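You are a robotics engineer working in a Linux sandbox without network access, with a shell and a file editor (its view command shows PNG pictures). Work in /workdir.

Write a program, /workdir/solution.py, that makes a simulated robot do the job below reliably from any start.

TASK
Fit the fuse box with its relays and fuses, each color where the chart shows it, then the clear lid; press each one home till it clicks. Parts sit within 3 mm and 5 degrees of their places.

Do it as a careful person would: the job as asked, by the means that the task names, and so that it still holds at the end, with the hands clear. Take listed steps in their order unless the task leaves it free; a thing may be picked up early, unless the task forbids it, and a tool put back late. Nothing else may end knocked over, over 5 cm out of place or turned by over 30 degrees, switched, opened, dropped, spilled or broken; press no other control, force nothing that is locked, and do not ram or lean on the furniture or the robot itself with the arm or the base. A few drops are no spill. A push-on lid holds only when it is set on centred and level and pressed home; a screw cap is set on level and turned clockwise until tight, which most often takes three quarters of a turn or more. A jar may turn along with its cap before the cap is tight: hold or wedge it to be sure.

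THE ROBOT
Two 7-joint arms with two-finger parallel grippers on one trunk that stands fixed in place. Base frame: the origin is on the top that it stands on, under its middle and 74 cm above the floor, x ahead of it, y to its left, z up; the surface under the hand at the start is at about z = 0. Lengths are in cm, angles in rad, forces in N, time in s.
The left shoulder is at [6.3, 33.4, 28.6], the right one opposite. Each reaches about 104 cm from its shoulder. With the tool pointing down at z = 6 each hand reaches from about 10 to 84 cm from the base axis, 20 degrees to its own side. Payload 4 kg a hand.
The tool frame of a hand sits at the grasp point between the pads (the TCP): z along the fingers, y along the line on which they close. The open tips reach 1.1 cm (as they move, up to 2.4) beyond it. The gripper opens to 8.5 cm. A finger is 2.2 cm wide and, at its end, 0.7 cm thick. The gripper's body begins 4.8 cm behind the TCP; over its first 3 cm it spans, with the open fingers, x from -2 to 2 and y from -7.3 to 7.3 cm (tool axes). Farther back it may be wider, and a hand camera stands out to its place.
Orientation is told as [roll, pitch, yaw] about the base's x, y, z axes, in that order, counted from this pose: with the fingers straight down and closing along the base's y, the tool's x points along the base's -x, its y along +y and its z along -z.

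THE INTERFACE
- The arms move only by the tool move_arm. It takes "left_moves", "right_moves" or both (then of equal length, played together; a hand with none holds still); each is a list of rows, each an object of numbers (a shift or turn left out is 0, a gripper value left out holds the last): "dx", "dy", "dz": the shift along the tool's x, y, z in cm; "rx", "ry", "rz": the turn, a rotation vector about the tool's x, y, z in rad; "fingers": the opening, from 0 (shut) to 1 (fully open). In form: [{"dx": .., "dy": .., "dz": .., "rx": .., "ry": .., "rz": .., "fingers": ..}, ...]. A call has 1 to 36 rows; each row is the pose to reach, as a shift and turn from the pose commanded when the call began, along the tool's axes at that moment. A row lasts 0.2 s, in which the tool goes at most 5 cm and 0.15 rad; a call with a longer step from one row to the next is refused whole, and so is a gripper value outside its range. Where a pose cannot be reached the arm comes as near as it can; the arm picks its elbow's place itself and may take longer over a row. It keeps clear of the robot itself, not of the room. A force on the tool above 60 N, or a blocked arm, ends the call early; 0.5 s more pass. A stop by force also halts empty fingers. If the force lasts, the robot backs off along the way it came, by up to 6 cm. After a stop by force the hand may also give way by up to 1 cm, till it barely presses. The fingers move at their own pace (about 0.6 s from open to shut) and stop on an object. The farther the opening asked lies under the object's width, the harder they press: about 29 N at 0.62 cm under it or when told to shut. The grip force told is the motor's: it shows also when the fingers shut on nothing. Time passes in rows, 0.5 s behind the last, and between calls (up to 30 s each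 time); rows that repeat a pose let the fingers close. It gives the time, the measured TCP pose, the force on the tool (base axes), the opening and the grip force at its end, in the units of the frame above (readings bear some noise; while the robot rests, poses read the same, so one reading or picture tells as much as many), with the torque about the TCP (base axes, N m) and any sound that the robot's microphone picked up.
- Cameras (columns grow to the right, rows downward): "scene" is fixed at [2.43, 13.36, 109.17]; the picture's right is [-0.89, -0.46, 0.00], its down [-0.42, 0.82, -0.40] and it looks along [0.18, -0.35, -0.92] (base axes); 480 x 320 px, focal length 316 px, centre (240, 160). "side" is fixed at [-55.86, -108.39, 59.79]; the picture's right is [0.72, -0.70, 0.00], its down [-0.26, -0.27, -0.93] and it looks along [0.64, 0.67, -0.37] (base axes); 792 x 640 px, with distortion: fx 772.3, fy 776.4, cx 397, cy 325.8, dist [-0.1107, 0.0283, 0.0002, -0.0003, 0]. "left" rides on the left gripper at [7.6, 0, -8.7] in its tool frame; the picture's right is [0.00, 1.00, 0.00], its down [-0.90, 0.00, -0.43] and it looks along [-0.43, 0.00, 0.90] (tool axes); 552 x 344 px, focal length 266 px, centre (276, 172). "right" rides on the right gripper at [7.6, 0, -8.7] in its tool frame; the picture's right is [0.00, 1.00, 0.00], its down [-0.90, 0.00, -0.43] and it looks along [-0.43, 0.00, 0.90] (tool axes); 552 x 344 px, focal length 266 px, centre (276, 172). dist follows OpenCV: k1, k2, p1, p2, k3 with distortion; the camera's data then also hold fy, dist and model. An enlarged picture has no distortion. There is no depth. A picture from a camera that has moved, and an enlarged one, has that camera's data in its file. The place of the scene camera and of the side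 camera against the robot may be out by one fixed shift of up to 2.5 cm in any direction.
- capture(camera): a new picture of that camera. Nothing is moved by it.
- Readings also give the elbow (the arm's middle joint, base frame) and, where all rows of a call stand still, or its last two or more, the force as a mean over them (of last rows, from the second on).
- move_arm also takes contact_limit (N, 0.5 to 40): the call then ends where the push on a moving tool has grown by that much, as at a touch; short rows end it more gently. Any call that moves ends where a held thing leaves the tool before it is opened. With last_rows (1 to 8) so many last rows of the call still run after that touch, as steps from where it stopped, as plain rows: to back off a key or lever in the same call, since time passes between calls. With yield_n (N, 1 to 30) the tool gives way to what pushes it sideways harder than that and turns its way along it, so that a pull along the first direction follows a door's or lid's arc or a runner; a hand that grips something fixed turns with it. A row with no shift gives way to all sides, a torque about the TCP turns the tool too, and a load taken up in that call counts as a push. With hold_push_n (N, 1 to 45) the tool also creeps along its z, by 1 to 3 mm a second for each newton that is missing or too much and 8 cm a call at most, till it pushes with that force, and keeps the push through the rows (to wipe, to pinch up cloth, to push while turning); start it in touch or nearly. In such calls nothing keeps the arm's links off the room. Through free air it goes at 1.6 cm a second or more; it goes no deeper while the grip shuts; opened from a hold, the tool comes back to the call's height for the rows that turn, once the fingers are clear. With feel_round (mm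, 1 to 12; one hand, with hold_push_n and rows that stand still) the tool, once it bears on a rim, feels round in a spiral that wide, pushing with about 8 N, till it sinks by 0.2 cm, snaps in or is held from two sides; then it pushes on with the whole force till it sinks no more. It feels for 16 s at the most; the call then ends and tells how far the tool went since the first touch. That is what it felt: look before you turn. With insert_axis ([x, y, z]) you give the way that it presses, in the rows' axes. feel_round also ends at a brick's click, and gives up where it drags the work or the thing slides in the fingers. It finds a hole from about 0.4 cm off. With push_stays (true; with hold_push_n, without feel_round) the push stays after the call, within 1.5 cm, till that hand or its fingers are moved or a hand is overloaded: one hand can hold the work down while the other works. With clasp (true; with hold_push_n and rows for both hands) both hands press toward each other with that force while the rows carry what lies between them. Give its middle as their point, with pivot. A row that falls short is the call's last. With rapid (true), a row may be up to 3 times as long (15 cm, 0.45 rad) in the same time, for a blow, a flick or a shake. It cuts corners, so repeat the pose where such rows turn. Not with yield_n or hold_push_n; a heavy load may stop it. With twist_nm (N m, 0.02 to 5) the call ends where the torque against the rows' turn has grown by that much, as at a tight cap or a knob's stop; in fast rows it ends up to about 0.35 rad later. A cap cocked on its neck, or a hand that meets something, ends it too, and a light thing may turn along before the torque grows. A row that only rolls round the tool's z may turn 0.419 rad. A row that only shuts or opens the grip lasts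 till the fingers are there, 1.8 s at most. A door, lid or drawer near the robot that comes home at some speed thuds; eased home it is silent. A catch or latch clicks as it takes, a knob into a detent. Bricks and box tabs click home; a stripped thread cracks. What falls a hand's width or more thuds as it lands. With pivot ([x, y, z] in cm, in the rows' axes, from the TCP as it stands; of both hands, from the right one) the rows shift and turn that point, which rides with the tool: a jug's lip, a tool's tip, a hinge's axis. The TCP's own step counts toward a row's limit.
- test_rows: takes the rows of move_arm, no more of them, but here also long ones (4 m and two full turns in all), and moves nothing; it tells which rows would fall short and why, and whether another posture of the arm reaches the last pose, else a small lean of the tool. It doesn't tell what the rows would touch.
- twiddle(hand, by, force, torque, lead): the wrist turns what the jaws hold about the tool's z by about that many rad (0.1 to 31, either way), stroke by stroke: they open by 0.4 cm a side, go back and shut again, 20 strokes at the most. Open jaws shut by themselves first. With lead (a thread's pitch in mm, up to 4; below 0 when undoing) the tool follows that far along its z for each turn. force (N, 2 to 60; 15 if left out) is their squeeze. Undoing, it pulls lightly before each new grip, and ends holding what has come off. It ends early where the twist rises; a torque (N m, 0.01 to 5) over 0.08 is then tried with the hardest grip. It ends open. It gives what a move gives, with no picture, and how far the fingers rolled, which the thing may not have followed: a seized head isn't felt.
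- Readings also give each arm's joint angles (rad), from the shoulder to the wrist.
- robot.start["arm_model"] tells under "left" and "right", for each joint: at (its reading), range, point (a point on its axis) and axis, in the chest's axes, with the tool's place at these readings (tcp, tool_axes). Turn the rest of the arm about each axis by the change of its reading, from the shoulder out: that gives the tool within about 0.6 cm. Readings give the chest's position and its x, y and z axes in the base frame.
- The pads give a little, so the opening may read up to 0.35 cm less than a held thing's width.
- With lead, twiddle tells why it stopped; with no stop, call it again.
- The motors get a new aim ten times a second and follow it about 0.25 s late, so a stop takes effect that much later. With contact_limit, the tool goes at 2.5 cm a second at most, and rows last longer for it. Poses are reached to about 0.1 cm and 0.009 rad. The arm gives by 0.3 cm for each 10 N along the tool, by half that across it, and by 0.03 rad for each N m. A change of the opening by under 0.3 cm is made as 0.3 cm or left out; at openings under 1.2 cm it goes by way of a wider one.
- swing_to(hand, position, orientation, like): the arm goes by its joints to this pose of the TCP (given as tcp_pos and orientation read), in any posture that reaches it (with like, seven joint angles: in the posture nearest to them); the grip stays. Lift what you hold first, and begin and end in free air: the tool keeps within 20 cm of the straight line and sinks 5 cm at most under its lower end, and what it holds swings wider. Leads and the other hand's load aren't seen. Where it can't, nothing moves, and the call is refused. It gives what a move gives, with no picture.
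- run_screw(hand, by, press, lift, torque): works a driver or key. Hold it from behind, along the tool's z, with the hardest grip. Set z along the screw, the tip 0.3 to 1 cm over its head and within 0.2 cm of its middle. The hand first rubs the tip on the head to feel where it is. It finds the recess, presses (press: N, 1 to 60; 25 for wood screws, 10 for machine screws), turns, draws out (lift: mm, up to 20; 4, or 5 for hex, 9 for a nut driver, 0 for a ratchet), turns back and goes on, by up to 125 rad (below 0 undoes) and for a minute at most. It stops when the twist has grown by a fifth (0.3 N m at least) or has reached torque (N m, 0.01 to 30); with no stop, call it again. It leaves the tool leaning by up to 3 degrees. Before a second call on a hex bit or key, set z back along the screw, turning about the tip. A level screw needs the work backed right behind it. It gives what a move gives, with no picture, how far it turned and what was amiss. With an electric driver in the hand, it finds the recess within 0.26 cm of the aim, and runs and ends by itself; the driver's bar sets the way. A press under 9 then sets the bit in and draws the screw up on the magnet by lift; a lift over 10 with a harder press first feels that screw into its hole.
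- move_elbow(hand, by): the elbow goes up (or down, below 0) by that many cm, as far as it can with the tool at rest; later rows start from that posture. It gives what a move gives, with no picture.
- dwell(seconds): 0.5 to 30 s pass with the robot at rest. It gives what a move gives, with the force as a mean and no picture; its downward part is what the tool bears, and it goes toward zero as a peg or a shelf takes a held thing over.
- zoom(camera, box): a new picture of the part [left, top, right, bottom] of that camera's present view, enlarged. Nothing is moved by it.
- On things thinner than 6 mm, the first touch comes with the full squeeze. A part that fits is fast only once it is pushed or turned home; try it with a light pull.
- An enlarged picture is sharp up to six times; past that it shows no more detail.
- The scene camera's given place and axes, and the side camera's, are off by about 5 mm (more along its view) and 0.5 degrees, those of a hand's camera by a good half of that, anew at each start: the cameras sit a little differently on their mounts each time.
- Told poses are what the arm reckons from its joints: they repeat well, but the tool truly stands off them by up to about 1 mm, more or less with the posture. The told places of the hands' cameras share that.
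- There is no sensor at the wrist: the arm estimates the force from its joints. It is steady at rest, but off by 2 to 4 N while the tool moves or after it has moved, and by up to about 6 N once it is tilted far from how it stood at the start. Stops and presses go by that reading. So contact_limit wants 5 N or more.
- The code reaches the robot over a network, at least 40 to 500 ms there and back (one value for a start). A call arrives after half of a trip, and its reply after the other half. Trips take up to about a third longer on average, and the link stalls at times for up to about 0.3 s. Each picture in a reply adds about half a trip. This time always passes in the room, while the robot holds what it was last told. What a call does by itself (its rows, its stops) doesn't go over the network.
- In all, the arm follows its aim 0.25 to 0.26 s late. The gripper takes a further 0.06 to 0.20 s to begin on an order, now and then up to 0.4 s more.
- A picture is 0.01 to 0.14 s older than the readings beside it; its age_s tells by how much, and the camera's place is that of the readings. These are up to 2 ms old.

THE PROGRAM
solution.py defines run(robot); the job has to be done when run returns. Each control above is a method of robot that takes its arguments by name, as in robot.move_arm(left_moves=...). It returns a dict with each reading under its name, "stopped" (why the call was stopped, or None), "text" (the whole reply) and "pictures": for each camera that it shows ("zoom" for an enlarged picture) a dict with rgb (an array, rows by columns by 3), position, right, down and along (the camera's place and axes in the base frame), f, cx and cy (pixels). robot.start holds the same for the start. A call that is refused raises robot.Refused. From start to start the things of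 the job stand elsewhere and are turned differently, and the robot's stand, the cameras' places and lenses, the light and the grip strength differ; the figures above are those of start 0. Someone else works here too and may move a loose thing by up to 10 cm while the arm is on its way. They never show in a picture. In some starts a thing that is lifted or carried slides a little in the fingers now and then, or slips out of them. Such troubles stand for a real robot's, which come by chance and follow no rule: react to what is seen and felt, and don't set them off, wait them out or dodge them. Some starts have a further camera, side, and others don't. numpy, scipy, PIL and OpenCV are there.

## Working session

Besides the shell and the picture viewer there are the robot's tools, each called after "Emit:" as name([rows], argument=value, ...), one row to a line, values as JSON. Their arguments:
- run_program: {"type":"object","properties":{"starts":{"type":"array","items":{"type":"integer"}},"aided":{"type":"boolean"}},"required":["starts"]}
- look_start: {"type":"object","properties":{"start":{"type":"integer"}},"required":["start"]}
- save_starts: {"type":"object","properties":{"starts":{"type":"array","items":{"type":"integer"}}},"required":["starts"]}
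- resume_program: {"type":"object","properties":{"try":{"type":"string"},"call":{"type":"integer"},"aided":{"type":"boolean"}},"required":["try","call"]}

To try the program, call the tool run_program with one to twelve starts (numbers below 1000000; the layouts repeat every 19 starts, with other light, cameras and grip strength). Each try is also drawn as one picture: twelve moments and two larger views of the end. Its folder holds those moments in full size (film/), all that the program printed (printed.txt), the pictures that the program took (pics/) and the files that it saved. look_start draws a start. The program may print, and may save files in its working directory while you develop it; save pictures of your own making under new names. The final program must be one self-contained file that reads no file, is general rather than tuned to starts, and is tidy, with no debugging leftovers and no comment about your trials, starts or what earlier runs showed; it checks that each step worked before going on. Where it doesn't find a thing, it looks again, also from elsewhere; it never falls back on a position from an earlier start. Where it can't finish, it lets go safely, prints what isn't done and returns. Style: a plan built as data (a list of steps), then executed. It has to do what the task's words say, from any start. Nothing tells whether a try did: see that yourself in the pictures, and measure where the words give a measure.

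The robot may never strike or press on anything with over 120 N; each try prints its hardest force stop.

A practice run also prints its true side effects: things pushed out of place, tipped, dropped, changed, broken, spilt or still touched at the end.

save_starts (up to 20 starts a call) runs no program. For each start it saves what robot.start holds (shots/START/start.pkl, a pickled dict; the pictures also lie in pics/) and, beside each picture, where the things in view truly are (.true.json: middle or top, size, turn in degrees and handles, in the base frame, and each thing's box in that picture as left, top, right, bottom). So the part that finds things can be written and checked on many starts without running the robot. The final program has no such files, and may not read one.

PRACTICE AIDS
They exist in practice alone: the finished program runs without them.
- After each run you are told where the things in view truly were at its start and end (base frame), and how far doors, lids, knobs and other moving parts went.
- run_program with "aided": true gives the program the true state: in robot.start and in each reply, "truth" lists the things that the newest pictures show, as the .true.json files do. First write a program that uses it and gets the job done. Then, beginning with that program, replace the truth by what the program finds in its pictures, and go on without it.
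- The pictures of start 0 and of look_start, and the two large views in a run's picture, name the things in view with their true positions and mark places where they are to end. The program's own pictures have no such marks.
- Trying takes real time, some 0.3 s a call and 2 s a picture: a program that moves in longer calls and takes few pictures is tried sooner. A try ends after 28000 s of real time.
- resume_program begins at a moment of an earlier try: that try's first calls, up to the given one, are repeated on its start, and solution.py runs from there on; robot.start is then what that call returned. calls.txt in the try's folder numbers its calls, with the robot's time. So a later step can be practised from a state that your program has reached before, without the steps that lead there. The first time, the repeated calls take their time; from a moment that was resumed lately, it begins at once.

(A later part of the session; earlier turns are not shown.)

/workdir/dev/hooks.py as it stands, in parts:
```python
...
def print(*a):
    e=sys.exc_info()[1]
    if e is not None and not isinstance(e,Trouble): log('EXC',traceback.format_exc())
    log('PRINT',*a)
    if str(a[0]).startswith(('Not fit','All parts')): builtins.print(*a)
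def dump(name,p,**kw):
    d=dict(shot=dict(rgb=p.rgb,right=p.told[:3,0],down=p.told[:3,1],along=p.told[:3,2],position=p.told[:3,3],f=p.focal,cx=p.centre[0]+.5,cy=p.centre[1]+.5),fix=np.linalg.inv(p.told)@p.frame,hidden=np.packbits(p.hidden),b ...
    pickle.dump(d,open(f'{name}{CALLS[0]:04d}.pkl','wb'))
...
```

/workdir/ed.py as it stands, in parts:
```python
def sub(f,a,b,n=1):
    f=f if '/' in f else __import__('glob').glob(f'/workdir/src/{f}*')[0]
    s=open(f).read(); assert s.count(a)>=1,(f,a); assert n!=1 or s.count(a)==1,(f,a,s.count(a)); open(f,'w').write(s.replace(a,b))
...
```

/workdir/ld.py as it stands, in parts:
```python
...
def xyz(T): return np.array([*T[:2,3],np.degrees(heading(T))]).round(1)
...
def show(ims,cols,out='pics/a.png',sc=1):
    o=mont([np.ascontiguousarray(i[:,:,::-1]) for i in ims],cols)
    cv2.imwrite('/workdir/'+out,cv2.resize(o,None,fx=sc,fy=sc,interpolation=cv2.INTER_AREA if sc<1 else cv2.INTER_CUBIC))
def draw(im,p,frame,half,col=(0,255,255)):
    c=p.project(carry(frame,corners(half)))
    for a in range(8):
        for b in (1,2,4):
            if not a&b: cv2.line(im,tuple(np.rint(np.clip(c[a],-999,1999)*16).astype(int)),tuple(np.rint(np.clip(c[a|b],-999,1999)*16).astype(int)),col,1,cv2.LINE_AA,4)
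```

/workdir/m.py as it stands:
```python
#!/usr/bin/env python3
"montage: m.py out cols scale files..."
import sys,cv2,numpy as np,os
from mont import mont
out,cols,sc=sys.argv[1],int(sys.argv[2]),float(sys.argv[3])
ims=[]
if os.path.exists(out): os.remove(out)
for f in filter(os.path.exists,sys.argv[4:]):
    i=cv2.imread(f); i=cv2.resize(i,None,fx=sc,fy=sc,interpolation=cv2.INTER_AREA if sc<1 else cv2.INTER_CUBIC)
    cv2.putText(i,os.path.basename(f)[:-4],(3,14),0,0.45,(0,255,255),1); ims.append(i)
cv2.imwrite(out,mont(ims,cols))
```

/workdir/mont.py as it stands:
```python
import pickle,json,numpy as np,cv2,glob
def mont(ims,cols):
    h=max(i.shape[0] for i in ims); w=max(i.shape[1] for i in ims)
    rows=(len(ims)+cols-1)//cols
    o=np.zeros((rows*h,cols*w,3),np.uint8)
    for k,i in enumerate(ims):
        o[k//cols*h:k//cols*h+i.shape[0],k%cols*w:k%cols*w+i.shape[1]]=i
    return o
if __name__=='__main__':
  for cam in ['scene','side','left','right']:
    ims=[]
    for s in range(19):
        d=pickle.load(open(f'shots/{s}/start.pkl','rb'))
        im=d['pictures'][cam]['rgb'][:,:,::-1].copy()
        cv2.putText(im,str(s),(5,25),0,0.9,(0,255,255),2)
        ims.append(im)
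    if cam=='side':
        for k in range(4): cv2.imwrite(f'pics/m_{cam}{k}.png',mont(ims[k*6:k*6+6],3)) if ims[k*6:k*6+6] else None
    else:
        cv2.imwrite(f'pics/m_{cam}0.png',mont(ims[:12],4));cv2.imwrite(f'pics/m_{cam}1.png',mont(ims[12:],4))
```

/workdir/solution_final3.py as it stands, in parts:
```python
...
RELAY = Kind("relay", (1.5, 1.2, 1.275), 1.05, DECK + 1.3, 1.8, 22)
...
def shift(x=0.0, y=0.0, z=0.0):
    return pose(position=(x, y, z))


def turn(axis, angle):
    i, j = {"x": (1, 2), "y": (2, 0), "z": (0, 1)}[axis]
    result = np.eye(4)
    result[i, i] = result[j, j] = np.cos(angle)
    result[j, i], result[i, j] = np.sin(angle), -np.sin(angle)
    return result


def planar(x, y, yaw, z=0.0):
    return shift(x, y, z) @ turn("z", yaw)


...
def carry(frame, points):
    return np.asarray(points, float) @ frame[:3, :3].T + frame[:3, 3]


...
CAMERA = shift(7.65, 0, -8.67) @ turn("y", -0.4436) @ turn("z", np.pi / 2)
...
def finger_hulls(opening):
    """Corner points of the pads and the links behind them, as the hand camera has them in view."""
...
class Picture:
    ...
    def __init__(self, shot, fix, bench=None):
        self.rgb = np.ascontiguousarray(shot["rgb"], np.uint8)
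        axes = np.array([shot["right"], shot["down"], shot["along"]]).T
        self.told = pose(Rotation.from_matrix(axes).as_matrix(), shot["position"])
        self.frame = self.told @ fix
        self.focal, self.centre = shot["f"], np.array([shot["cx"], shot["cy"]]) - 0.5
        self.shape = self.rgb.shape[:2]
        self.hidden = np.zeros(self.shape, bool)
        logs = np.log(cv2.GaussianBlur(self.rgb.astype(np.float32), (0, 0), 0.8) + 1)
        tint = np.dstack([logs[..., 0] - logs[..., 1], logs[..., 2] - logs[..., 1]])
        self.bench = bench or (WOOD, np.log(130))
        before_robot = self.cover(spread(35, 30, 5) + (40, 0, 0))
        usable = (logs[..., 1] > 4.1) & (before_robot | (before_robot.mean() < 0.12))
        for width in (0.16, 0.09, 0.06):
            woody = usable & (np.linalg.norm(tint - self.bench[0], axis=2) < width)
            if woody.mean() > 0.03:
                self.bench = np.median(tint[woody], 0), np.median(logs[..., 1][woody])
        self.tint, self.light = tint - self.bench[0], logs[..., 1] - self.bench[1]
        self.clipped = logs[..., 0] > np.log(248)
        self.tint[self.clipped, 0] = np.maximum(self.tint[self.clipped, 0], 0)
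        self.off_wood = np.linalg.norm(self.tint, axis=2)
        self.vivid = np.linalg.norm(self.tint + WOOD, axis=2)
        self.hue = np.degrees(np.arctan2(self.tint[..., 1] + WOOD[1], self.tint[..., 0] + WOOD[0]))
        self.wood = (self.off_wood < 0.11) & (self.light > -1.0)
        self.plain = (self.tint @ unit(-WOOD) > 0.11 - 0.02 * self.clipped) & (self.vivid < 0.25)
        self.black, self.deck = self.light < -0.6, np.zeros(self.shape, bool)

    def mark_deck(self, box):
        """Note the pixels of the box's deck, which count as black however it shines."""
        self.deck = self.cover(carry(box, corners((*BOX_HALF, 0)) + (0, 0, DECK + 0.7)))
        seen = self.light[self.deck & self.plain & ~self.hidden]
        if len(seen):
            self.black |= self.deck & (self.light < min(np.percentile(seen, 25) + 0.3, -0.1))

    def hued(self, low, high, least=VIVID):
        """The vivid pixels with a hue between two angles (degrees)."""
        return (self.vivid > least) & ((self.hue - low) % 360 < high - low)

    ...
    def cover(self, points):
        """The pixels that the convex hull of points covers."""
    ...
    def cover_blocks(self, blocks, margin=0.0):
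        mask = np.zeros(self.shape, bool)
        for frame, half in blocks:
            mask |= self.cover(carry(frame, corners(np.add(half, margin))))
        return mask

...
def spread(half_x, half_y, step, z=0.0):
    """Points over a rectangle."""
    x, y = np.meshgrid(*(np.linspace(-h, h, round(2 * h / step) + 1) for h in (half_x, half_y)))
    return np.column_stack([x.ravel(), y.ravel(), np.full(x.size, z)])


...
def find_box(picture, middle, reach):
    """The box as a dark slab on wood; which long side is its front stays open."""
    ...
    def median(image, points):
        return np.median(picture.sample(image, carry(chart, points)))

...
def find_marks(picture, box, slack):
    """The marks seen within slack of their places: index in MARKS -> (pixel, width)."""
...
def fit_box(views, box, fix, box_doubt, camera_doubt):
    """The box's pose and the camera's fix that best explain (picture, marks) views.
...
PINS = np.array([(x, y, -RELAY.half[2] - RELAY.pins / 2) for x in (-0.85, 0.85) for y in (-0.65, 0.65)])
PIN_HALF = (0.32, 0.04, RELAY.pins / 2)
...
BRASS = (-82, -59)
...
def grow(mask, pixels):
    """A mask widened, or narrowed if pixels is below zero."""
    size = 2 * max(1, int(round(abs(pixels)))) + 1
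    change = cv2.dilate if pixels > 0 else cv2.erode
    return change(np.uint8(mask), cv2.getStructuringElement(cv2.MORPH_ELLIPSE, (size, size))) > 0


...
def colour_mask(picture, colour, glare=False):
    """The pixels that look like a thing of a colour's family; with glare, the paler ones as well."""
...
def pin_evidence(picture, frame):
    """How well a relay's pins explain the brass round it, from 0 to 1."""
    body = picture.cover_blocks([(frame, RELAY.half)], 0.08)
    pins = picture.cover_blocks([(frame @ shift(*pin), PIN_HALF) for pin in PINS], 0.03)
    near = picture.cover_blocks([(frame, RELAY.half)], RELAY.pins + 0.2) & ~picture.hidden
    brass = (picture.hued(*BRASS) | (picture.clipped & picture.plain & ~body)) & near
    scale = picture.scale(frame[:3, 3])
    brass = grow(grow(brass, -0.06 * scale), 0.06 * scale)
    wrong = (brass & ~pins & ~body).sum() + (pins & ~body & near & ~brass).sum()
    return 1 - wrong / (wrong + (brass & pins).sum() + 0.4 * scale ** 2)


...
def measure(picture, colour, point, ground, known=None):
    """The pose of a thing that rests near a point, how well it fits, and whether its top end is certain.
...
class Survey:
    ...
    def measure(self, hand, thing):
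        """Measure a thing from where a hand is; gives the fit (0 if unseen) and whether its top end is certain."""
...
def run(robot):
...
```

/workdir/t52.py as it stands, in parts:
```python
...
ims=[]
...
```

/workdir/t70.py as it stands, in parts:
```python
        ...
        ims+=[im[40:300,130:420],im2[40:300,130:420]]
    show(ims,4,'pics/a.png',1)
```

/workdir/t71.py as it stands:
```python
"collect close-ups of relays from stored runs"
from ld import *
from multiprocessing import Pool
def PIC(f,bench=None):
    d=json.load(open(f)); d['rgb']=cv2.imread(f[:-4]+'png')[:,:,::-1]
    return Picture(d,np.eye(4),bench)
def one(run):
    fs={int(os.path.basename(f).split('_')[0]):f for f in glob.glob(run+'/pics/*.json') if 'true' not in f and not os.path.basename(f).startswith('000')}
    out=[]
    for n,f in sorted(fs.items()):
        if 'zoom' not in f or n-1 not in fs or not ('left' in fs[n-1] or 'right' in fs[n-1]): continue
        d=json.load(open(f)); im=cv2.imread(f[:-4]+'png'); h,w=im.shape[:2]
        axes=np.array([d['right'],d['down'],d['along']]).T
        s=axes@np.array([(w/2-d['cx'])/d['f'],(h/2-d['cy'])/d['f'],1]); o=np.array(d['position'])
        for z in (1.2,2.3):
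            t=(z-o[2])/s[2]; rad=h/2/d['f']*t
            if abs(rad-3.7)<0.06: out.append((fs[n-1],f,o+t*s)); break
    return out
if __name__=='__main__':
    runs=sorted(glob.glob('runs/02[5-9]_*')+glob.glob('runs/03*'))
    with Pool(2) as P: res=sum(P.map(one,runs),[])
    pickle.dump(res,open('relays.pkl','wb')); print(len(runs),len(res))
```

```bash
cd /workdir && cat > t72.py <<'E'
from t71 import *
def load(c):
    w=PIC(c[0]); w=PIC(c[0],w.bench); p=PIC(c[1],w.bench)
    return p
def colour_of(p,pt):
    m=p.cover(pt+spread(.5,.5,.5))
    for c in ('orange','gray'):
        if colour_mask(p,c,True)[m].mean()>.6: return c
def hide(p):
    # fingers: dark/plain regions touching the lower border
    m=np.uint8(p.plain|(p.light<-0.9)); n,l=cv2.connectedComponents(m); ids=set(l[-1])-{0}
    h=np.isin(l,list(ids)); h[:int(p.shape[0]*.78)]=False; p.hidden=grow(h,4)
old_pe=pin_evidence
def new_pe(picture, frame, T=0.25):
    body = picture.cover_blocks([(frame, RELAY.half)], 0.08)
    pins = picture.cover_blocks([(frame @ shift(*pin), PIN_HALF) for pin in PINS], 0.03)
    near = picture.cover_blocks([(frame, RELAY.half)], RELAY.pins + 0.2) & ~picture.hidden
    glint = (picture.clipped & picture.plain) | (picture.light > np.percentile(picture.light, 80) + T)
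    brass = (picture.hued(*BRASS) | (glint & ~body)) & near
    scale = picture.scale(frame[:3, 3])
    brass = grow(grow(brass, -0.06 * scale), 0.06 * scale)
    wrong = (brass & ~pins & ~body).sum() + (pins & ~body & near & ~brass).sum()
    return 1 - wrong / (wrong + (brass & pins).sum() + 0.4 * scale ** 2)
def ab(c):
    import ld
    p=load(c); col=colour_of(p,c[2])
    if not col: return None
    hide(p); r=[]
    for pe in (old_pe,new_pe):
        measure.__globals__['pin_evidence']=pe
        r.append(measure(p,col,c[2],0))
    return c,col,r
if __name__=='__main__':
    cs=pickle.load(open('relays.pkl','rb')); cs=[c for c in cs if c[1][5:8]>='028']; print(len(cs),flush=True)
    cv2.setNumThreads(1)
    with Pool(2) as P: res=[r for r in P.map(ab,cs,8) if r]
    pickle.dump(res,open('ab.pkl','wb')); print(len(res))
E
python3 - <<'E'
import sys; sys.path.insert(0,'/workdir')
from t72 import *
cs=pickle.load(open('relays.pkl','rb'))
for c in [c for c in cs if '034_start145' in c[1] or '033_start131' in c[1]]:
    t=time.time(); r=ab(c)
    if r:
        p=load(c); print(c[1][5:],r[1],[(x[0][:3,2].round(1),round(x[1],2),x[2]) for x in r[2]],np.percentile(p.light,[50,80,95,99,99.8]).round(2),round(time.time()-t,1))
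E
```

```text
033_start131/pics/081_zoom.json gray [(array([-0.8, -0.6,  0. ]), np.float64(0.65), np.True_), (array([-0.8, -0.6,  0. ]), np.float64(0.65), np.True_)] [-0.61  0.04  0.17  0.2   0.3 ] 1.7
033_start131/pics/086_zoom.json gray [(array([-0.8, -0.6,  0. ]), np.float64(0.57), np.True_), (array([-0.8, -0.6,  0. ]), np.float64(0.57), np.True_)] [-0.51  0.05  0.12  0.15  0.26] 1.6
033_start131/pics/096_zoom.json gray [(array([-0.8, -0.6,  0. ]), np.float64(0.66), np.True_), (array([-0.8, -0.6,  0. ]), np.float64(0.66), np.True_)] [-0.58  0.05  0.17  0.19  0.29] 1.6
033_start131/pics/101_zoom.json gray [(array([-0.8, -0.6,  0. ]), np.float64(0.65), np.True_), (array([-0.8, -0.6,  0. ]), np.float64(0.65), np.True_)] [-0.38  0.19  0.29  0.32  0.34] 1.5
033_start131/pics/136_zoom.json gray [(array([0., 0., 1.]), np.float64(0.71), np.True_), (array([0., 0., 1.]), np.float64(0.71), np.True_)] [-0.01  0.06  0.11  0.12  0.12] 1.5
033_start131/pics/154_zoom.json orange [(array([ 0.1, -1. ,  0. ]), np.float64(0.62), np.True_), (array([ 0.1, -1. ,  0. ]), np.float64(0.62), np.True_)] [-0.17  0.02  0.09  0.15  0.17] 1.4
033_start131/pics/159_zoom.json orange [(array([ 0.1, -1. ,  0. ]), np.float64(0.54), np.True_), (array([ 0.1, -1. ,  0. ]), np.float64(0.54), np.True_)] [-0.05  0.04  0.11  0.32  0.32] 1.5
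033_start131/pics/175_zoom.json orange [(array([ 0., -1.,  0.]), np.float64(0.74), np.True_), (array([ 0., -1.,  0.]), np.float64(0.74), np.True_)] [-0.02  0.03  0.06  0.06  0.06] 1.5
033_start131/pics/191_zoom.json orange [(array([0., 0., 1.]), np.float64(0.73), np.True_), (array([0., 0., 1.]), np.float64(0.73), np.True_)] [-0.01  0.07  0.12  0.14  0.14] 1.5
033_start131/pics/209_zoom.json gray [(array([0.7, 0.7, 0. ]), np.float64(0.48), np.True_), (array([0.7, 0.7, 0. ]), np.float64(0.48), np.True_)] [0.01 0.06 0.33 0.36 0.38] 1.6
033_start131/pics/226_zoom.json gray [(array([0.7, 0.7, 0. ]), np.float64(0.48), np.True_), (array([0.7, 0.7, 0. ]), np.float64(0.48), np.True_)] [0.01 0.13 0.4  0.43 0.44] 1.6
033_start131/pics/252_zoom.json gray [(array([1., 0., 0.]), np.float64(0.77), np.True_), (array([1., 0., 0.]), np.float64(0.77), np.True_)] [0.01 0.07 0.3  0.3  0.3 ] 1.6
033_start131/pics/271_zoom.json gray [(array([0., 0., 1.]), np.float64(0.7), np.True_), (array([0., 0., 1.]), np.float64(0.7), np.True_)] [-0.    0.07  0.22  0.23  0.26] 1.6
033_start131/pics/297_zoom.json gray [(array([0., 0., 1.]), np.float64(0.86), np.True_), (array([0., 0., 1.]), np.float64(0.86), np.True_)] [0.01 0.09 0.26 0.29 0.32] 1.7
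033_start131/pics/311_zoom.json gray [(array([0., 0., 1.]), np.float64(0.74), np.True_), (array([0., 0., 1.]), np.float64(0.74), np.True_)] [0.   0.09 0.24 0.27 0.31] 1.8
033_start131/pics/315_zoom.json gray [(array([0., 0., 1.]), np.float64(0.73), np.True_), (array([0., 0., 1.]), np.float64(0.73), np.True_)] [0.01 0.09 0.24 0.27 0.31] 1.8
033_start131/pics/332_zoom.json gray [(array([-0.8,  0.6,  0. ]), np.float64(0.55), np.True_), (array([-0.8,  0.6,  0. ]), np.float64(0.55), np.True_)] [0.   0.09 0.12 0.13 0.14] 1.5
033_start131/pics/348_zoom.json gray [(array([-0.8,  0.6,  0. ]), np.float64(0.69), np.True_), (array([-0.8,  0.6,  0. ]), np.float64(0.69), np.True_)] [-0.02  0.09  0.11  0.14  0.14] 1.5
033_start131/pics/402_zoom.json gray [(array([ 0., -1.,  0.]), np.float64(0.73), np.True_), (array([ 0., -1.,  0.]), np.float64(0.73), np.True_)] [-0.02  0.04  0.07  0.09  0.1 ] 1.6
033_start131/pics/418_zoom.json gray [(array([0., 0., 1.]), np.float64(0.75), np.True_), (array([0., 0., 1.]), np.float64(0.75), np.True_)] [0.01 0.09 0.12 0.13 0.14] 1.5
034_start145/pics/152_zoom.json orange [(array([ 0.3, -1. ,  0. ]), np.float64(0.56), np.True_), (array([ 0.3, -1. ,  0. ]), np.float64(0.56), np.True_)] [0.03 0.12 0.18 0.2  0.2 ] 1.5
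034_start145/pics/191_zoom.json orange [(array([ 0.3, -1. ,  0. ]), np.float64(0.59), np.True_), (array([ 0.3, -1. ,  0. ]), np.float64(0.59), np.True_)] [0.03 0.11 0.15 0.16 0.17] 1.5
034_start145/pics/209_zoom.json orange [(array([ 0.3, -1. ,  0. ]), np.float64(0.54), np.True_), (array([ 0.3, -1. ,  0. ]), np.float64(0.54), np.True_)] [-0.    0.05  0.1   0.12  0.12] 1.5
034_start145/pics/245_zoom.json orange [(array([ 0.3, -1. ,  0. ]), np.float64(0.59), np.True_), (array([ 0.3, -1. ,  0. ]), np.float64(0.59), np.True_)] [0.03 0.11 0.15 0.16 0.16] 1.5
034_start145/pics/385_zoom.json gray [(array([ 0.9, -0.5,  0. ]), np.float64(0.46), np.True_), (array([ 0.9, -0.5,  0. ]), np.float64(0.46), np.True_)] [-0.01  0.06  0.1   0.11  0.11] 1.6
034_start145/pics/420_zoom.json gray [(array([ 0.9, -0.4,  0. ]), np.float64(0.43), np.True_), (array([ 0.9, -0.4,  0. ]), np.float64(0.43), np.True_)] [-0.02  0.06  0.11  0.12  0.13] 1.7
```

```bash
cd /workdir && python3 - <<'E'
import sys; sys.path.insert(0,'/workdir')
from t72 import *
cs=pickle.load(open('relays.pkl','rb'))
print([c[1][-13:-10] for c in cs if '034_start145' in c[1]])
for n in (160,168,206,223,262,281):
    f=f'runs/034_start145/pics/{n}_zoom.json'; d=json.load(open(f)); im=cv2.imread(f[:-4]+'png'); h,w=im.shape[:2]
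    axes=np.array([d['right'],d['down'],d['along']]).T
    s=axes@np.array([(w/2-d['cx'])/d['f'],(h/2-d['cy'])/d['f'],1]); o=np.array(d['position'])
    t=(1.2-o[2])/s[2]; pt=o+t*s
    p=load((glob.glob(f'runs/034_start145/pics/{n-1}_*.json')[0],f)); m=p.cover(pt+spread(.5,.5,.5))
    print(n,h/2/d['f']*t,colour_of(p,pt),np.median(p.hue[m]),np.median(p.vivid[m]),np.percentile(p.light,[50,80,95,99,99.8]).round(2))
E
```

```text
['152', '191', '209', '245', '385', '420', '472', '513', '553', '803', '807', '821', '856', '896', '900', '932', '936', '966', '969']
160 3.7624729893184443 orange -43.992065617561266 0.6659744795437593 [0.   0.06 0.09 0.11 0.44]
168 3.833973749488279 orange -52.46181309248985 1.0310589294369312 [-0.07  0.01  0.07  0.1   0.11]
206 3.819323334867104 orange -45.95578367938617 0.7267959042379941 [0.   0.05 0.09 0.18 0.44]
223 3.8141950362383934 orange -43.23661440132048 0.6494320110742684 [0.   0.07 0.1  0.12 0.44]
262 3.765381259831125 orange -46.59547647370398 0.7438893962474789 [-0.    0.05  0.08  0.18  0.42]
281 3.7632940615707806 orange -43.6628117743392 0.6564269268831717 [0.01 0.08 0.1  0.13 0.37]
```

```bash
cd /workdir && sed -i 's/abs(rad-3.7)<0.06/abs(rad-3.75)<0.2/' t71.py && python3 t71.py && (OMP_NUM_THREADS=1 OPENBLAS_NUM_THREADS=1 timeout 3000 python3 t72.py > o1.txt 2>&1; cat o1.txt; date)
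```

```text
82 3782
Still running in the background as job /tmp/bash_jobs.1000/d20086c5f380 (pid 12914).
```

```bash
cd /workdir && cat o1.txt; cat > t73.py <<'E'
from t72 import *
res=pickle.load(open('ab.pkl','rb')); ims=[]; nc=[0,0]
for c,col,(a,b) in res:
    nc[0]+=a[2]; nc[1]+=b[2]
    if a[0][:3,2]@b[0][:3,2]<0.95 or np.linalg.norm((a[0]-b[0])[:3,3])>0.2 or a[2]>b[2]:
        print(len(ims),c[1][5:],col,[(x[0][:3,2].round(1),round(float(x[1]),2),bool(x[2])) for x in (a,b)])
        p=load(c); im=p.rgb.copy()
        for x,k in ((a,(255,0,0)),(b,(0,255,0))):
            draw(im,p,x[0],RELAY.half,k)
            for pin in PINS: draw(im,p,x[0]@shift(*pin),PIN_HALF,k)
        im=np.ascontiguousarray(im[40:300,140:410]); cv2.putText(im,str(len(ims)),(3,16),0,.6,(255,255,0),2); ims.append(im)
print(len(res),nc)
show(ims[:30],5,'pics/a.png',1)
E
python3 t73.py
```

```text
2578
1003
0 028_start112/pics/201_zoom.json orange [(array([0., 0., 1.]), 0.59, True), (array([ 1., -0.,  0.]), 0.53, False)]
1 028_start118/pics/191_zoom.json gray [(array([0., 0., 1.]), 0.44, False), (array([ 0.6, -0.8,  0. ]), 0.63, True)]
2 028_start118/pics/233_zoom.json gray [(array([0., 0., 1.]), 0.44, False), (array([ 0.6, -0.8,  0. ]), 0.63, True)]
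3 029_start126/pics/227_zoom.json gray [(array([0., 0., 1.]), 0.41, False), (array([0.8, 0.6, 0. ]), 0.49, True)]
4 031_start202/pics/165_zoom.json orange [(array([ 0., -0., -1.]), 0.68, True), (array([ 0.3, -1. ,  0. ]), 0.76, True)]
5 033_start131/pics/244_zoom.json gray [(array([ 0.,  0., -1.]), 0.52, False), (array([1., 0., 0.]), 0.49, True)]
6 033_start135/pics/249_zoom.json gray [(array([ 0.5, -0.9,  0. ]), 0.54, False), (array([ 0., -0., -1.]), 0.66, False)]
7 034_start145/pics/160_zoom.json orange [(array([ 0., -0., -1.]), 0.67, False), (array([ 0.3, -1. ,  0. ]), 0.62, True)]
8 034_start145/pics/206_zoom.json orange [(array([0., 0., 1.]), 0.63, True), (array([ 0.3, -1. ,  0. ]), 0.56, True)]
9 034_start145/pics/223_zoom.json orange [(array([0., 0., 1.]), 0.65, True), (array([ 0.3, -1. ,  0. ]), 0.56, False)]
10 034_start145/pics/262_zoom.json orange [(array([0., 0., 1.]), 0.68, True), (array([ 0.3, -1. ,  0. ]), 0.58, False)]
1003 [np.int64(948), np.int64(955)]
```

View /workdir/pics/a.png

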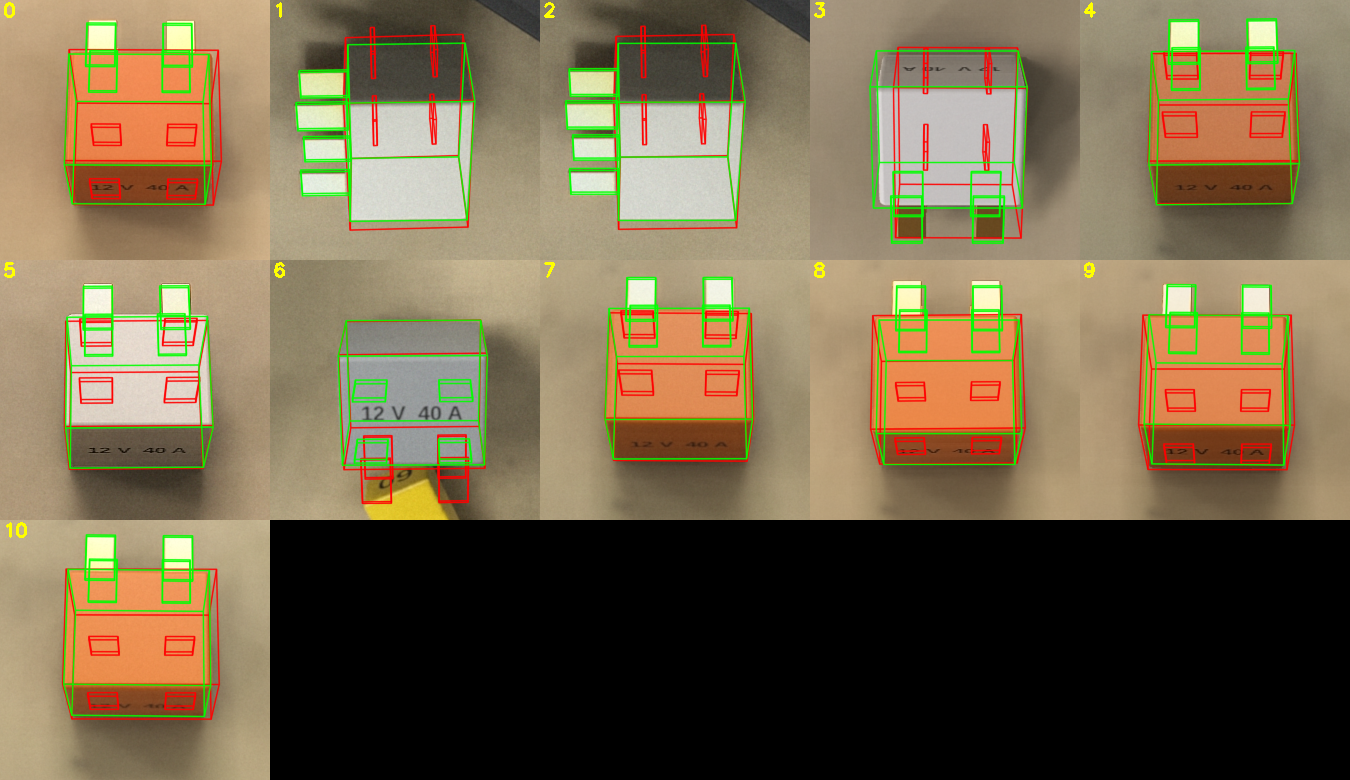

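```bash
cd /workdir && cat ed.py; grep -n "picture.clipped & picture.plain" src/*.py
```

```text
def sub(f,a,b,n=1):
    f=f if '/' in f else __import__('glob').glob(f'/workdir/src/{f}*')[0]
    s=open(f).read(); assert s.count(a)>=1,(f,a); assert n!=1 or s.count(a)==1,(f,a,s.count(a)); open(f,'w').write(s.replace(a,b))
def between(f,a,b,new):
    f=f if '/' in f else __import__('glob').glob(f'/workdir/src/{f}*')[0]
    s=open(f).read(); assert s.count(a)==1,(f,a,s.count(a)); i=s.index(a); j=s.index(b,i) if b else len(s); open(f,'w').write(s[:i]+new+s[j:])
src/c_tparts.py:199:    brass = (picture.hued(*BRASS) | (picture.clipped & picture.plain & ~body)) & near
```

```bash
cd /workdir && python3 - <<'E'
from ed import *
sub('c_tparts','''    brass = (picture.hued(*BRASS) | (picture.clipped & picture.plain & ~body)) & near
''','''    brass = (picture.hued(*BRASS) | (picture.glint & ~body)) & near
''')
sub('c_tparts','''"""How well a relay's pins explain the brass round it, from 0 to 1."""''','''"""How well a relay's pins explain the brass and the glints round it, from 0 to 1."""''')
sub('c_see','''        self.black, self.deck = self.light < -0.6, np.zeros(self.shape, bool)
''','''        self.black, self.deck = self.light < -0.6, np.zeros(self.shape, bool)
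        self.glint = (self.clipped & self.plain) | (self.light > max(np.percentile(self.light, 80), 0) + 0.25)
''')
sub('c_see','''        seen = self.light[self.deck & self.plain & ~self.hidden]
''','''        self.glint &= ~self.deck | (self.clipped & self.plain)
        seen = self.light[self.deck & self.plain & ~self.hidden]
''')
E
./mk && python3 lint.py; diff solution.py solution_final3.py; cat > t74.py <<'E'
from t72 import *
res=pickle.load(open('ab.pkl','rb')); rng=np.random.default_rng(0); k=0
for c,col,(a,b) in res:
    d=a[0][:3,2]@b[0][:3,2]<0.95
    if d or rng.random()<0.06:
        p=load(c); hide(p); n=measure(p,col,c[2],0); k+=1
        if d or n[0][:3,2]@b[0][:3,2]<0.95: print(c[1][5:],d,round(n[0][:3,2]@b[0][:3,2],2),n[2])
print(k)
E
python3 t74.py
```

```text
unused run
unused __str__
409d408
<         self.glint = (self.clipped & self.plain) | (self.light > max(np.percentile(self.light, 80), 0) + 0.25)
414d412
<         self.glint &= ~self.deck | (self.clipped & self.plain)
812c810
<     """How well a relay's pins explain the brass and the glints round it, from 0 to 1."""
---
>     """How well a relay's pins explain the brass round it, from 0 to 1."""
816c814
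<     brass = (picture.hued(*BRASS) | (picture.glint & ~body)) & near
---
>     brass = (picture.hued(*BRASS) | (picture.clipped & picture.plain & ~body)) & near
028_start112/pics/201_zoom.json True 1.0 False
028_start118/pics/191_zoom.json True 1.0 True
028_start118/pics/233_zoom.json True 1.0 True
029_start126/pics/227_zoom.json True 1.0 True
031_start202/pics/165_zoom.json True 1.0 True
033_start131/pics/244_zoom.json True 1.0 True
033_start135/pics/249_zoom.json True 1.0 False
034_start145/pics/160_zoom.json True 1.0 True
034_start145/pics/206_zoom.json True 1.0 True
034_start145/pics/223_zoom.json True 1.0 False
034_start145/pics/262_zoom.json True 1.0 False
58
```

```bash
cd /workdir && grep -l "measure the box" runs/02[5-9]*/printed.txt runs/03*/printed.txt runs/03*/log.txt runs/02[5-9]*/log.txt 2>/dev/null | head -50 >/dev/null; grep -H "measure the box with the .* hand:" runs/02[5-9]*/{printed,log}.txt runs/03*/{printed,log}.txt 2>/dev/null; for r in 033_start133 034_start147; do ls runs/$r/pics/*.png | xargs -n1 basename | sort -n | head -34 | tr '\n' ' '; echo; done
```

```text
runs/029_start125/printed.txt:measure the box with the left hand: the print on the box is not to be made out
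runs/025_start74/log.txt:[21 56s 48r] PRINT measure the box with the left hand: the print on the box is not to be made out
runs/033_start133/printed.txt:measure the box with the left hand: the print on the box is not to be made out
runs/034_start147/printed.txt:measure the box with the left hand: the print on the box is not to be made out
runs/031_start203/log.txt:[22 62s 45r] PRINT measure the box with the left hand: the print on the box is not to be made out
runs/032_start208/log.txt:[20 53s 45r] PRINT measure the box with the left hand: the print on the box is not to be made out
runs/032_start214/log.txt:[21 51s 44r] PRINT measure the box with the left hand: the print on the box is not to be made out
000_left.png 000_right.png 000_scene.png 000_side.png 009_scene.png 016_left.png 017_zoom.png 020_left.png 021_zoom.png 024_left.png 025_zoom.png 027_left.png 029_left.png 033_left.png 034_zoom.png 037_left.png 038_zoom.png 041_left.png 042_zoom.png 044_left.png 046_left.png 054_right.png 055_zoom.png 058_right.png 059_zoom.png 062_right.png 063_zoom.png 065_right.png 067_right.png 070_right.png 072_right.png 075_scene.png 076_zoom.png 077_scene.png 
000_left.png 000_right.png 000_scene.png 000_side.png 007_scene.png 014_left.png 015_zoom.png 019_left.png 020_zoom.png 023_left.png 024_zoom.png 026_left.png 029_left.png 033_left.png 034_zoom.png 038_left.png 039_zoom.png 042_left.png 043_zoom.png 045_left.png 048_left.png 059_right.png 060_zoom.png 064_right.png 065_zoom.png 069_right.png 070_zoom.png 072_right.png 075_right.png 077_right.png 081_left.png 084_scene.png 085_zoom.png 086_scene.png 
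```

```bash
cd /workdir && A=runs/033_start133/pics; B=runs/034_start147/pics; python3 m.py /tmp/a.png 4 0.6 $A/{016_left,017_zoom,021_zoom,025_zoom,033_left,034_zoom,038_zoom,042_zoom}.png $B/{014_left,015_zoom,020_zoom,024_zoom,033_left,034_zoom,039_zoom,043_zoom}.png
cat > t75.py <<'E'
from t71 import *
def go(run,n):
    sc=PIC(glob.glob(f'runs/{run}/pics/00[5-9]_scene.json')[0]); box,s=find_box(sc,shift(45,0),45)
    w=PIC(f'runs/{run}/pics/{n:03d}_left.json'); rough,s2=find_box(w,box,6)
    print(run,n,xyz(box),round(s,2),xyz(rough),round(s2,2),[len(find_marks(w,b,1.0)) for b in (rough,rough@turn('z',np.pi))])
    z=PIC(f'runs/{run}/pics/{n+1:03d}_zoom.json',w.bench)
    print('   zoom',[len(find_marks(z,b,1.0)) for b in (rough,rough@turn('z',np.pi))])
if __name__=='__main__':
  for a in (('033_start133',16),('033_start133',33),('034_start147',14),('034_start147',33)): go(*a)
E
python3 t75.py
```

```text
033_start133 16 [ 26.3  -9.4 -88.9] 0.92 [ 28.4  -6.9 -91. ] 0.82 [16, 0]
   zoom [16, 0]
033_start133 33 [ 26.3  -9.4 -88.9] 0.92 [ 29.3  -7.2 -92.2] 0.73 [12, 0]
   zoom [14, 0]
034_start147 14 [51.8  6.6 -0.4] 0.85 [52.4  6.4 -4. ] 0.74 [2, 17]
   zoom [2, 17]
034_start147 33 [51.8  6.6 -0.4] 0.85 [52.5  6.6  0.3] 0.82 [0, 18]
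   zoom [0, 18]
```

View /tmp/a.png

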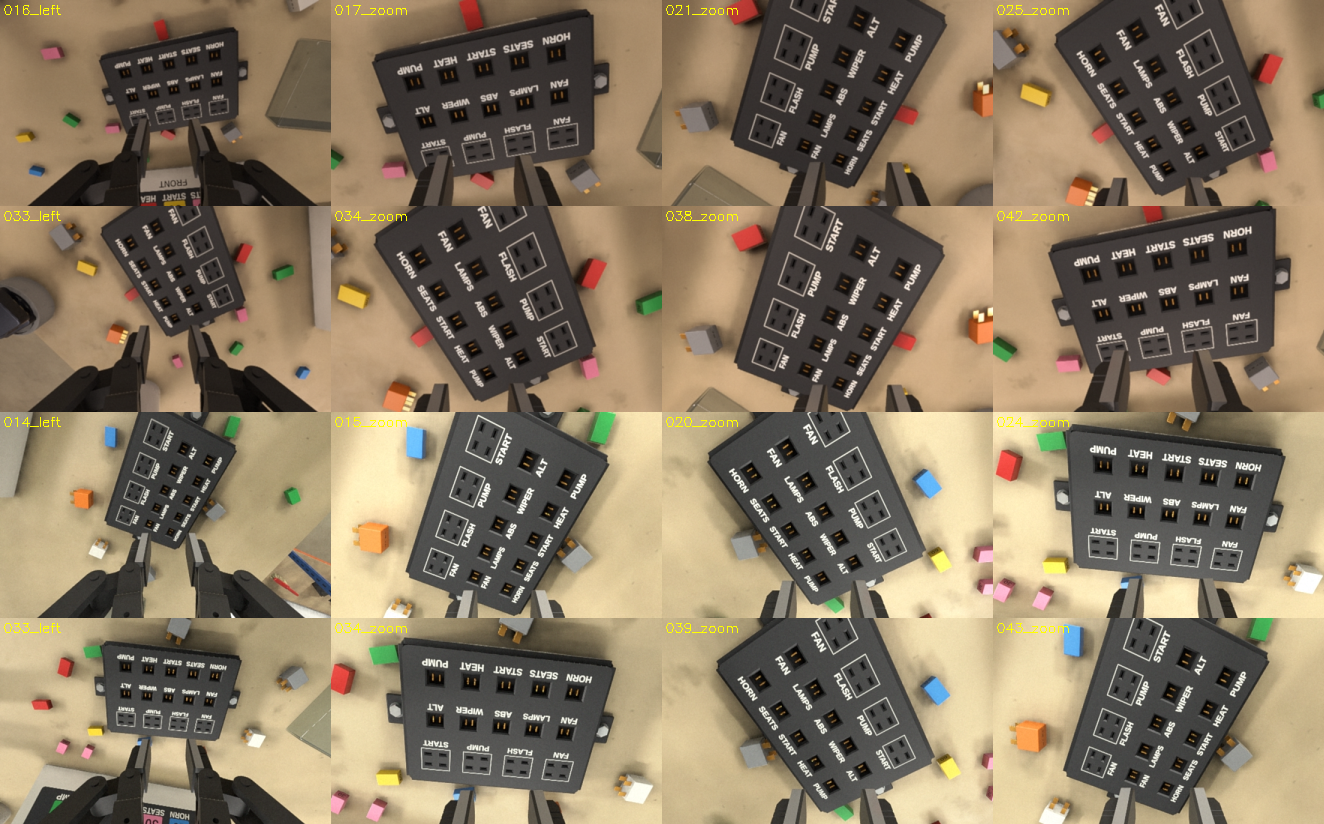

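```bash
cd /workdir && cat > t75.py <<'E'
from t71 import *
def hp(f,bench=None):
    p=PIC(f,bench); tool=p.told@np.linalg.inv(CAMERA)
    for pts in finger_hulls(3.0): p.hidden|=p.cover(carry(tool,pts))
    return p
def first(run):
    fs={int(os.path.basename(f).split('_')[0]):f for f in glob.glob(run+'/pics/*.json') if 'true' not in f and not os.path.basename(f).startswith('000')}
    ns=sorted(fs); sc=PIC(fs[ns[0]]); box,s=find_box(sc,shift(45,0),45)
    n=next(n for n in ns if 'left' in fs[n] and n+1 in fs and 'zoom' in fs[n+1])
    w=hp(fs[n]); w.mark_deck(box)
    return box,w,fs,n
def go(run):
    box,w,fs,n=first(run); rough,s2=find_box(w,box,6)
    return run[5:],xyz(box),xyz(rough),round(s2,2),[len(find_marks(w,b,1.0)) for b in (rough,rough@turn('z',np.pi))]
if __name__=='__main__':
    runs=sorted(glob.glob('runs/02[5-9]_*')+glob.glob('runs/03*')); runs=[r for r in runs if len(glob.glob(r+'/pics/00[5-9]_scene.png')+glob.glob(r+'/pics/01*_scene.png'))]
    cv2.setNumThreads(1)
    with Pool(2) as P:
        for r in P.imap(go,runs):
            if max(r[-1])<13 or r[0][-3:] in ('125','t74','133','147','203','208','214'): print(*r)
E
time OMP_NUM_THREADS=1 OPENBLAS_NUM_THREADS=1 python3 t75.py
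```

```text
025_start70 [ 29.9  -6.4 -90.4] [ 29.   -7.3 -90.7] 0.77 [12, 0]
025_start72 [ 29.3  18.9 -91.4] [ 29.1  17.7 -93.9] 0.72 [8, 3]
025_start74 [ 28.7   3.4 -91.4] [ 29.4   2.7 -89.2] 0.76 [1, 3]
026_start77 [ 23.2 -10.7 -90. ] [ 24.   -8.7 -88.9] 0.75 [11, 1]
027_start104 [50.3  6.9  2.5] [51.8  6.1  3.2] 0.81 [3, 6]
027_start106 [52.6  5.7  0.8] [50.9  5.8  1.8] 0.76 [3, 10]
027_start109 [54.4  5.5 -0.4] [51.3  5.9  3.5] 0.71 [3, 12]
028_start119 [52.2  4.7 -0.3] [51.8  5.9  5.4] 0.78 [3, 12]
029_start125 [51.5  7.5 -0.7] [51.3  5.6 -0.3] 0.78 [2, 0]
029_start128 [51.4  6.4 -1.1] [50.8  6.1  0. ] 0.75 [0, 2]
031_start203 [ 29.3  -5.1 -89.6] [ 28.5  -6.8 -90. ] 0.78 [0, 0]
032_start208 [ 27.    7.2 -92.9] [ 28.5   5.9 -89.2] 0.85 [18, 0]
032_start214 [52.2  4.9 -2.2] [51.   5.6  0.4] 0.78 [2, 2]
032_start216 [ 22.3  -6.8 -92.5] [ 24.5  -7.3 -90.3] 0.8 [2, 3]
033_start133 [ 26.3  -9.4 -88.9] [ 27.9  -7.3 -90.4] 0.77 [16, 0]
033_start135 [ 5.2 29.9 44.7] [-4.4 33.1 24.4] 0.1 [0, 0]
033_start140 [22.1 -6.7 88.9] [24.5 -8.4 94.3] 0.78 [2, 9]
034_start142 [51.2  7.7  2.5] [51.2  6.2 -0.4] 0.77 [0, 7]
034_start143 [52.   4.6 -2.5] [51.5  5.7  4.7] 0.76 [2, 7]
034_start147 [51.8  6.6 -0.4] [51.1  6.   0.3] 0.74 [3, 2]
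real	3m30.092s
user	3m9.805s
sys	0m10.393s
```

```bash
cd /workdir && cat > t76.py <<'E'
from t75 import *
def go(run):
    box,w,fs,n=first(run); rough,s2=find_box(w,box,6); t=time.time()
    old=max(rough,rough@turn('z',np.pi),key=lambda b:len(find_marks(w,b,1.0)))
    tries=[rough@planar(x,y,yaw) for x,y,_ in spread(0.9,0.9,0.9) for yaw in (0,np.pi)]
    new=max(tries,key=lambda b:len(find_marks(w,b,0.7))); t=time.time()-t
    ps=[hp(fs[m],w.bench) for m in sorted(fs) if m>n and 'zoom' in fs[m]][:3]
    out=[]
    for b in (old,new):
        for p in ps: p.frame=p.told
        ok=True
        for slack in (1.2,0.4,0.15):
            views=[(p,find_marks(p,b,slack)) for p in ps]
            if sum(len(m)>=6 for _,m in views)<2: ok=False; break
            b,fix,miss=fit_box(views,b,np.eye(4),1.0,0.25)
            for p in ps: p.frame=p.told@fix
        out.append((ok and np.median(miss)<0.06,xyz(b)))
    return run[5:],out,len(find_marks(w,new,0.7)),xyz(new),round(t,1)
if __name__=='__main__':
    runs=sorted(glob.glob('runs/02[5-9]_*')+glob.glob('runs/03*')); runs=[r for r in runs if len(glob.glob(r+'/pics/00[5-9]_scene.png')+glob.glob(r+'/pics/01*_scene.png'))]
    cv2.setNumThreads(1); k=[0,0,0]
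    with Pool(2) as P:
        for r in P.imap(go,runs):
            k[0]+=1; k[1]+=r[1][0][0]; k[2]+=r[1][1][0]
            if not(r[1][0][0] and r[1][1][0]) or r[2]<12: print(*r,flush=True)
    print(k)
E
time OMP_NUM_THREADS=1 OPENBLAS_NUM_THREADS=1 python3 t76.py
```

```text
Still running in the background as job /tmp/bash_jobs.1000/0f2976498831 (pid 13727).
```

```bash
cd /workdir; J=/tmp/bash_jobs.1000/0f2976498831; cat $J/stdout $J/stderr; cat $J/rc; ps aux | grep t76 | head
```

```text
agent    13992  0.0  0.0   4320  2648 ?        S    05:28   0:00 grep t76cat: /tmp/bash_jobs.1000/0f2976498831/rc: No such file or directory
```

```bash
cd /workdir && kill -- -$(cat /tmp/bash_jobs.1000/0f2976498831/pid); sleep 2; python3 - <<'E'
s=open('t76.py').read()
s=s.replace("ps=[hp(fs[m],w.bench) for m in sorted(fs) if m>n and 'zoom' in fs[m]][:3]","ps=[hp(fs[m],w.bench) for m in [m for m in sorted(fs) if m>n and 'zoom' in fs[m]][:3]]")
open('t76.py','w').write(s)
E
time OMP_NUM_THREADS=1 OPENBLAS_NUM_THREADS=1 timeout 560 python3 t76.py
```

```text
025_start72 [(np.True_, array([ 28.9,  16.9, -90. ])), (np.True_, array([ 28.9,  16.9, -90. ]))] 6 [ 29.1  16.8 -93.9] 6.9
025_start74 [(False, array([30. ,  2. , 89.9])), (np.True_, array([ 28.8,   2. , -90.1]))] 18 [ 28.5   1.8 -89.2] 4.8
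027_start101 [(np.True_, array([ 23.8,   2. , -89.9])), (np.True_, array([ 23.8,   2. , -89.9]))] 11 [ 23.2   1.9 -90. ] 4.9
027_start103 [(np.True_, array([ 52.1,   6.2, 179.9])), (np.True_, array([ 52.1,   6.2, 179.9]))] 11 [ 52.3   5.7 176.4] 5.0
027_start104 [(np.True_, array([  52.1,    6.3, -180. ])), (np.True_, array([  52.1,    6.3, -180. ]))] 9 [  52.7    6.2 -176.8] 5.2
027_start111 [(np.True_, array([ 23.9,  -8. , -90. ])), (np.True_, array([ 23.9,  -8. , -90. ]))] 6 [ 24.3  -7.2 -85.7] 4.6
028_start111 [(np.True_, array([ 23.9,  -8. , -90. ])), (np.True_, array([ 23.9,  -8. , -90. ]))] 5 [ 23.5  -8.2 -85.7] 4.8
028_start119 [(np.True_, array([  52. ,    6.2, -179.6])), (np.True_, array([  52. ,    6.2, -179.6]))] 6 [  52.7    6.  -174.6] 3.1
028_start121 [(np.True_, array([ 23.9,  -8.1, -90.2])), (np.True_, array([ 23.9,  -8.1, -90.2]))] 11 [ 24.3  -7.9 -86.9] 3.3
029_start125 [(False, array([51.3,  5.6, -0.3])), (np.True_, array([  52. ,    6.2, -179.9]))] 18 [ 52.2   5.6 179.7] 2.9
029_start126 [(np.True_, array([  52. ,    6.2, -179.8])), (np.True_, array([  52. ,    6.2, -179.8]))] 8 [ 52.4   6.3 175.3] 3.1
029_start128 [(False, array([ 50.8,   6.1, 180. ])), (np.True_, array([  52. ,    6.3, -179.8]))] 18 [ 51.7   6.1 180. ] 3.4
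031_start202 [(np.True_, array([  52. ,    6.2, -179.9])), (np.True_, array([  52. ,    6.2, -179.9]))] 9 [ 52.3   6.1 176.4] 3.3
031_start203 [(False, array([ 28.5,  -6.8, -90. ])), (np.True_, array([ 28.9,  -8.1, -90.2]))] 16 [ 28.5  -7.7 -90. ] 3.0
031_start206 [(np.True_, array([ 23.8,  -7.9, -89.9])), (np.True_, array([ 23.8,  -7.9, -89.9]))] 10 [ 24.   -7.5 -86.1] 3.9
032_start208 [(False, array([ 28.5,   5.9, -89.2])), (np.True_, array([ 28.8,   7.1, -90.2]))] 18 [ 28.5   6.8 -89.2] 3.0
032_start210 [(np.True_, array([ 23.9,  -7.9, -89.7])), (np.True_, array([ 23.9,  -7.9, -89.7]))] 10 [ 24.2  -7.6 -86.4] 3.8
032_start214 [(False, array([51. ,  5.6,  0.4])), (np.True_, array([ 52. ,   6.1, 179.9]))] 17 [  51.9    5.6 -179.6] 3.8
032_start216 [(False, array([25.1, -8. , 89.8])), (np.True_, array([ 23.8,  -8. , -90.2]))] 18 [ 23.6  -8.2 -90.3] 3.7
033_start135 [(False, array([-4.4, 33.1, 24.4])), (False, array([-4.8, 31.9, 24.4]))] 0 [-4.8 31.9 24.4] 3.7
033_start136 [(np.True_, array([  51.9,    6.2, -179.5])), (np.True_, array([  51.9,    6.2, -179.5]))] 10 [ 51.6   5.9 177.4] 3.8
033_start140 [(np.True_, array([ 23.8,  -7.9, -90.1])), (np.True_, array([ 23.8,  -7.9, -90.1]))] 3 [ 24.5  -8.4 -85.7] 3.1
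034_start143 [(np.True_, array([  51.9,    6.2, -179.9])), (np.True_, array([  51.9,    6.2, -179.9]))] 4 [  52.4    6.7 -175.3] 2.9
034_start147 [(False, array([51.1,  6. ,  0.3])), (np.True_, array([  52. ,    6.4, -179.8]))] 18 [  52.     6.9 -179.7] 3.9
[81, np.int64(72), np.int64(80)]
real	6m29.547s
user	10m46.186s
sys	1m9.696s
```

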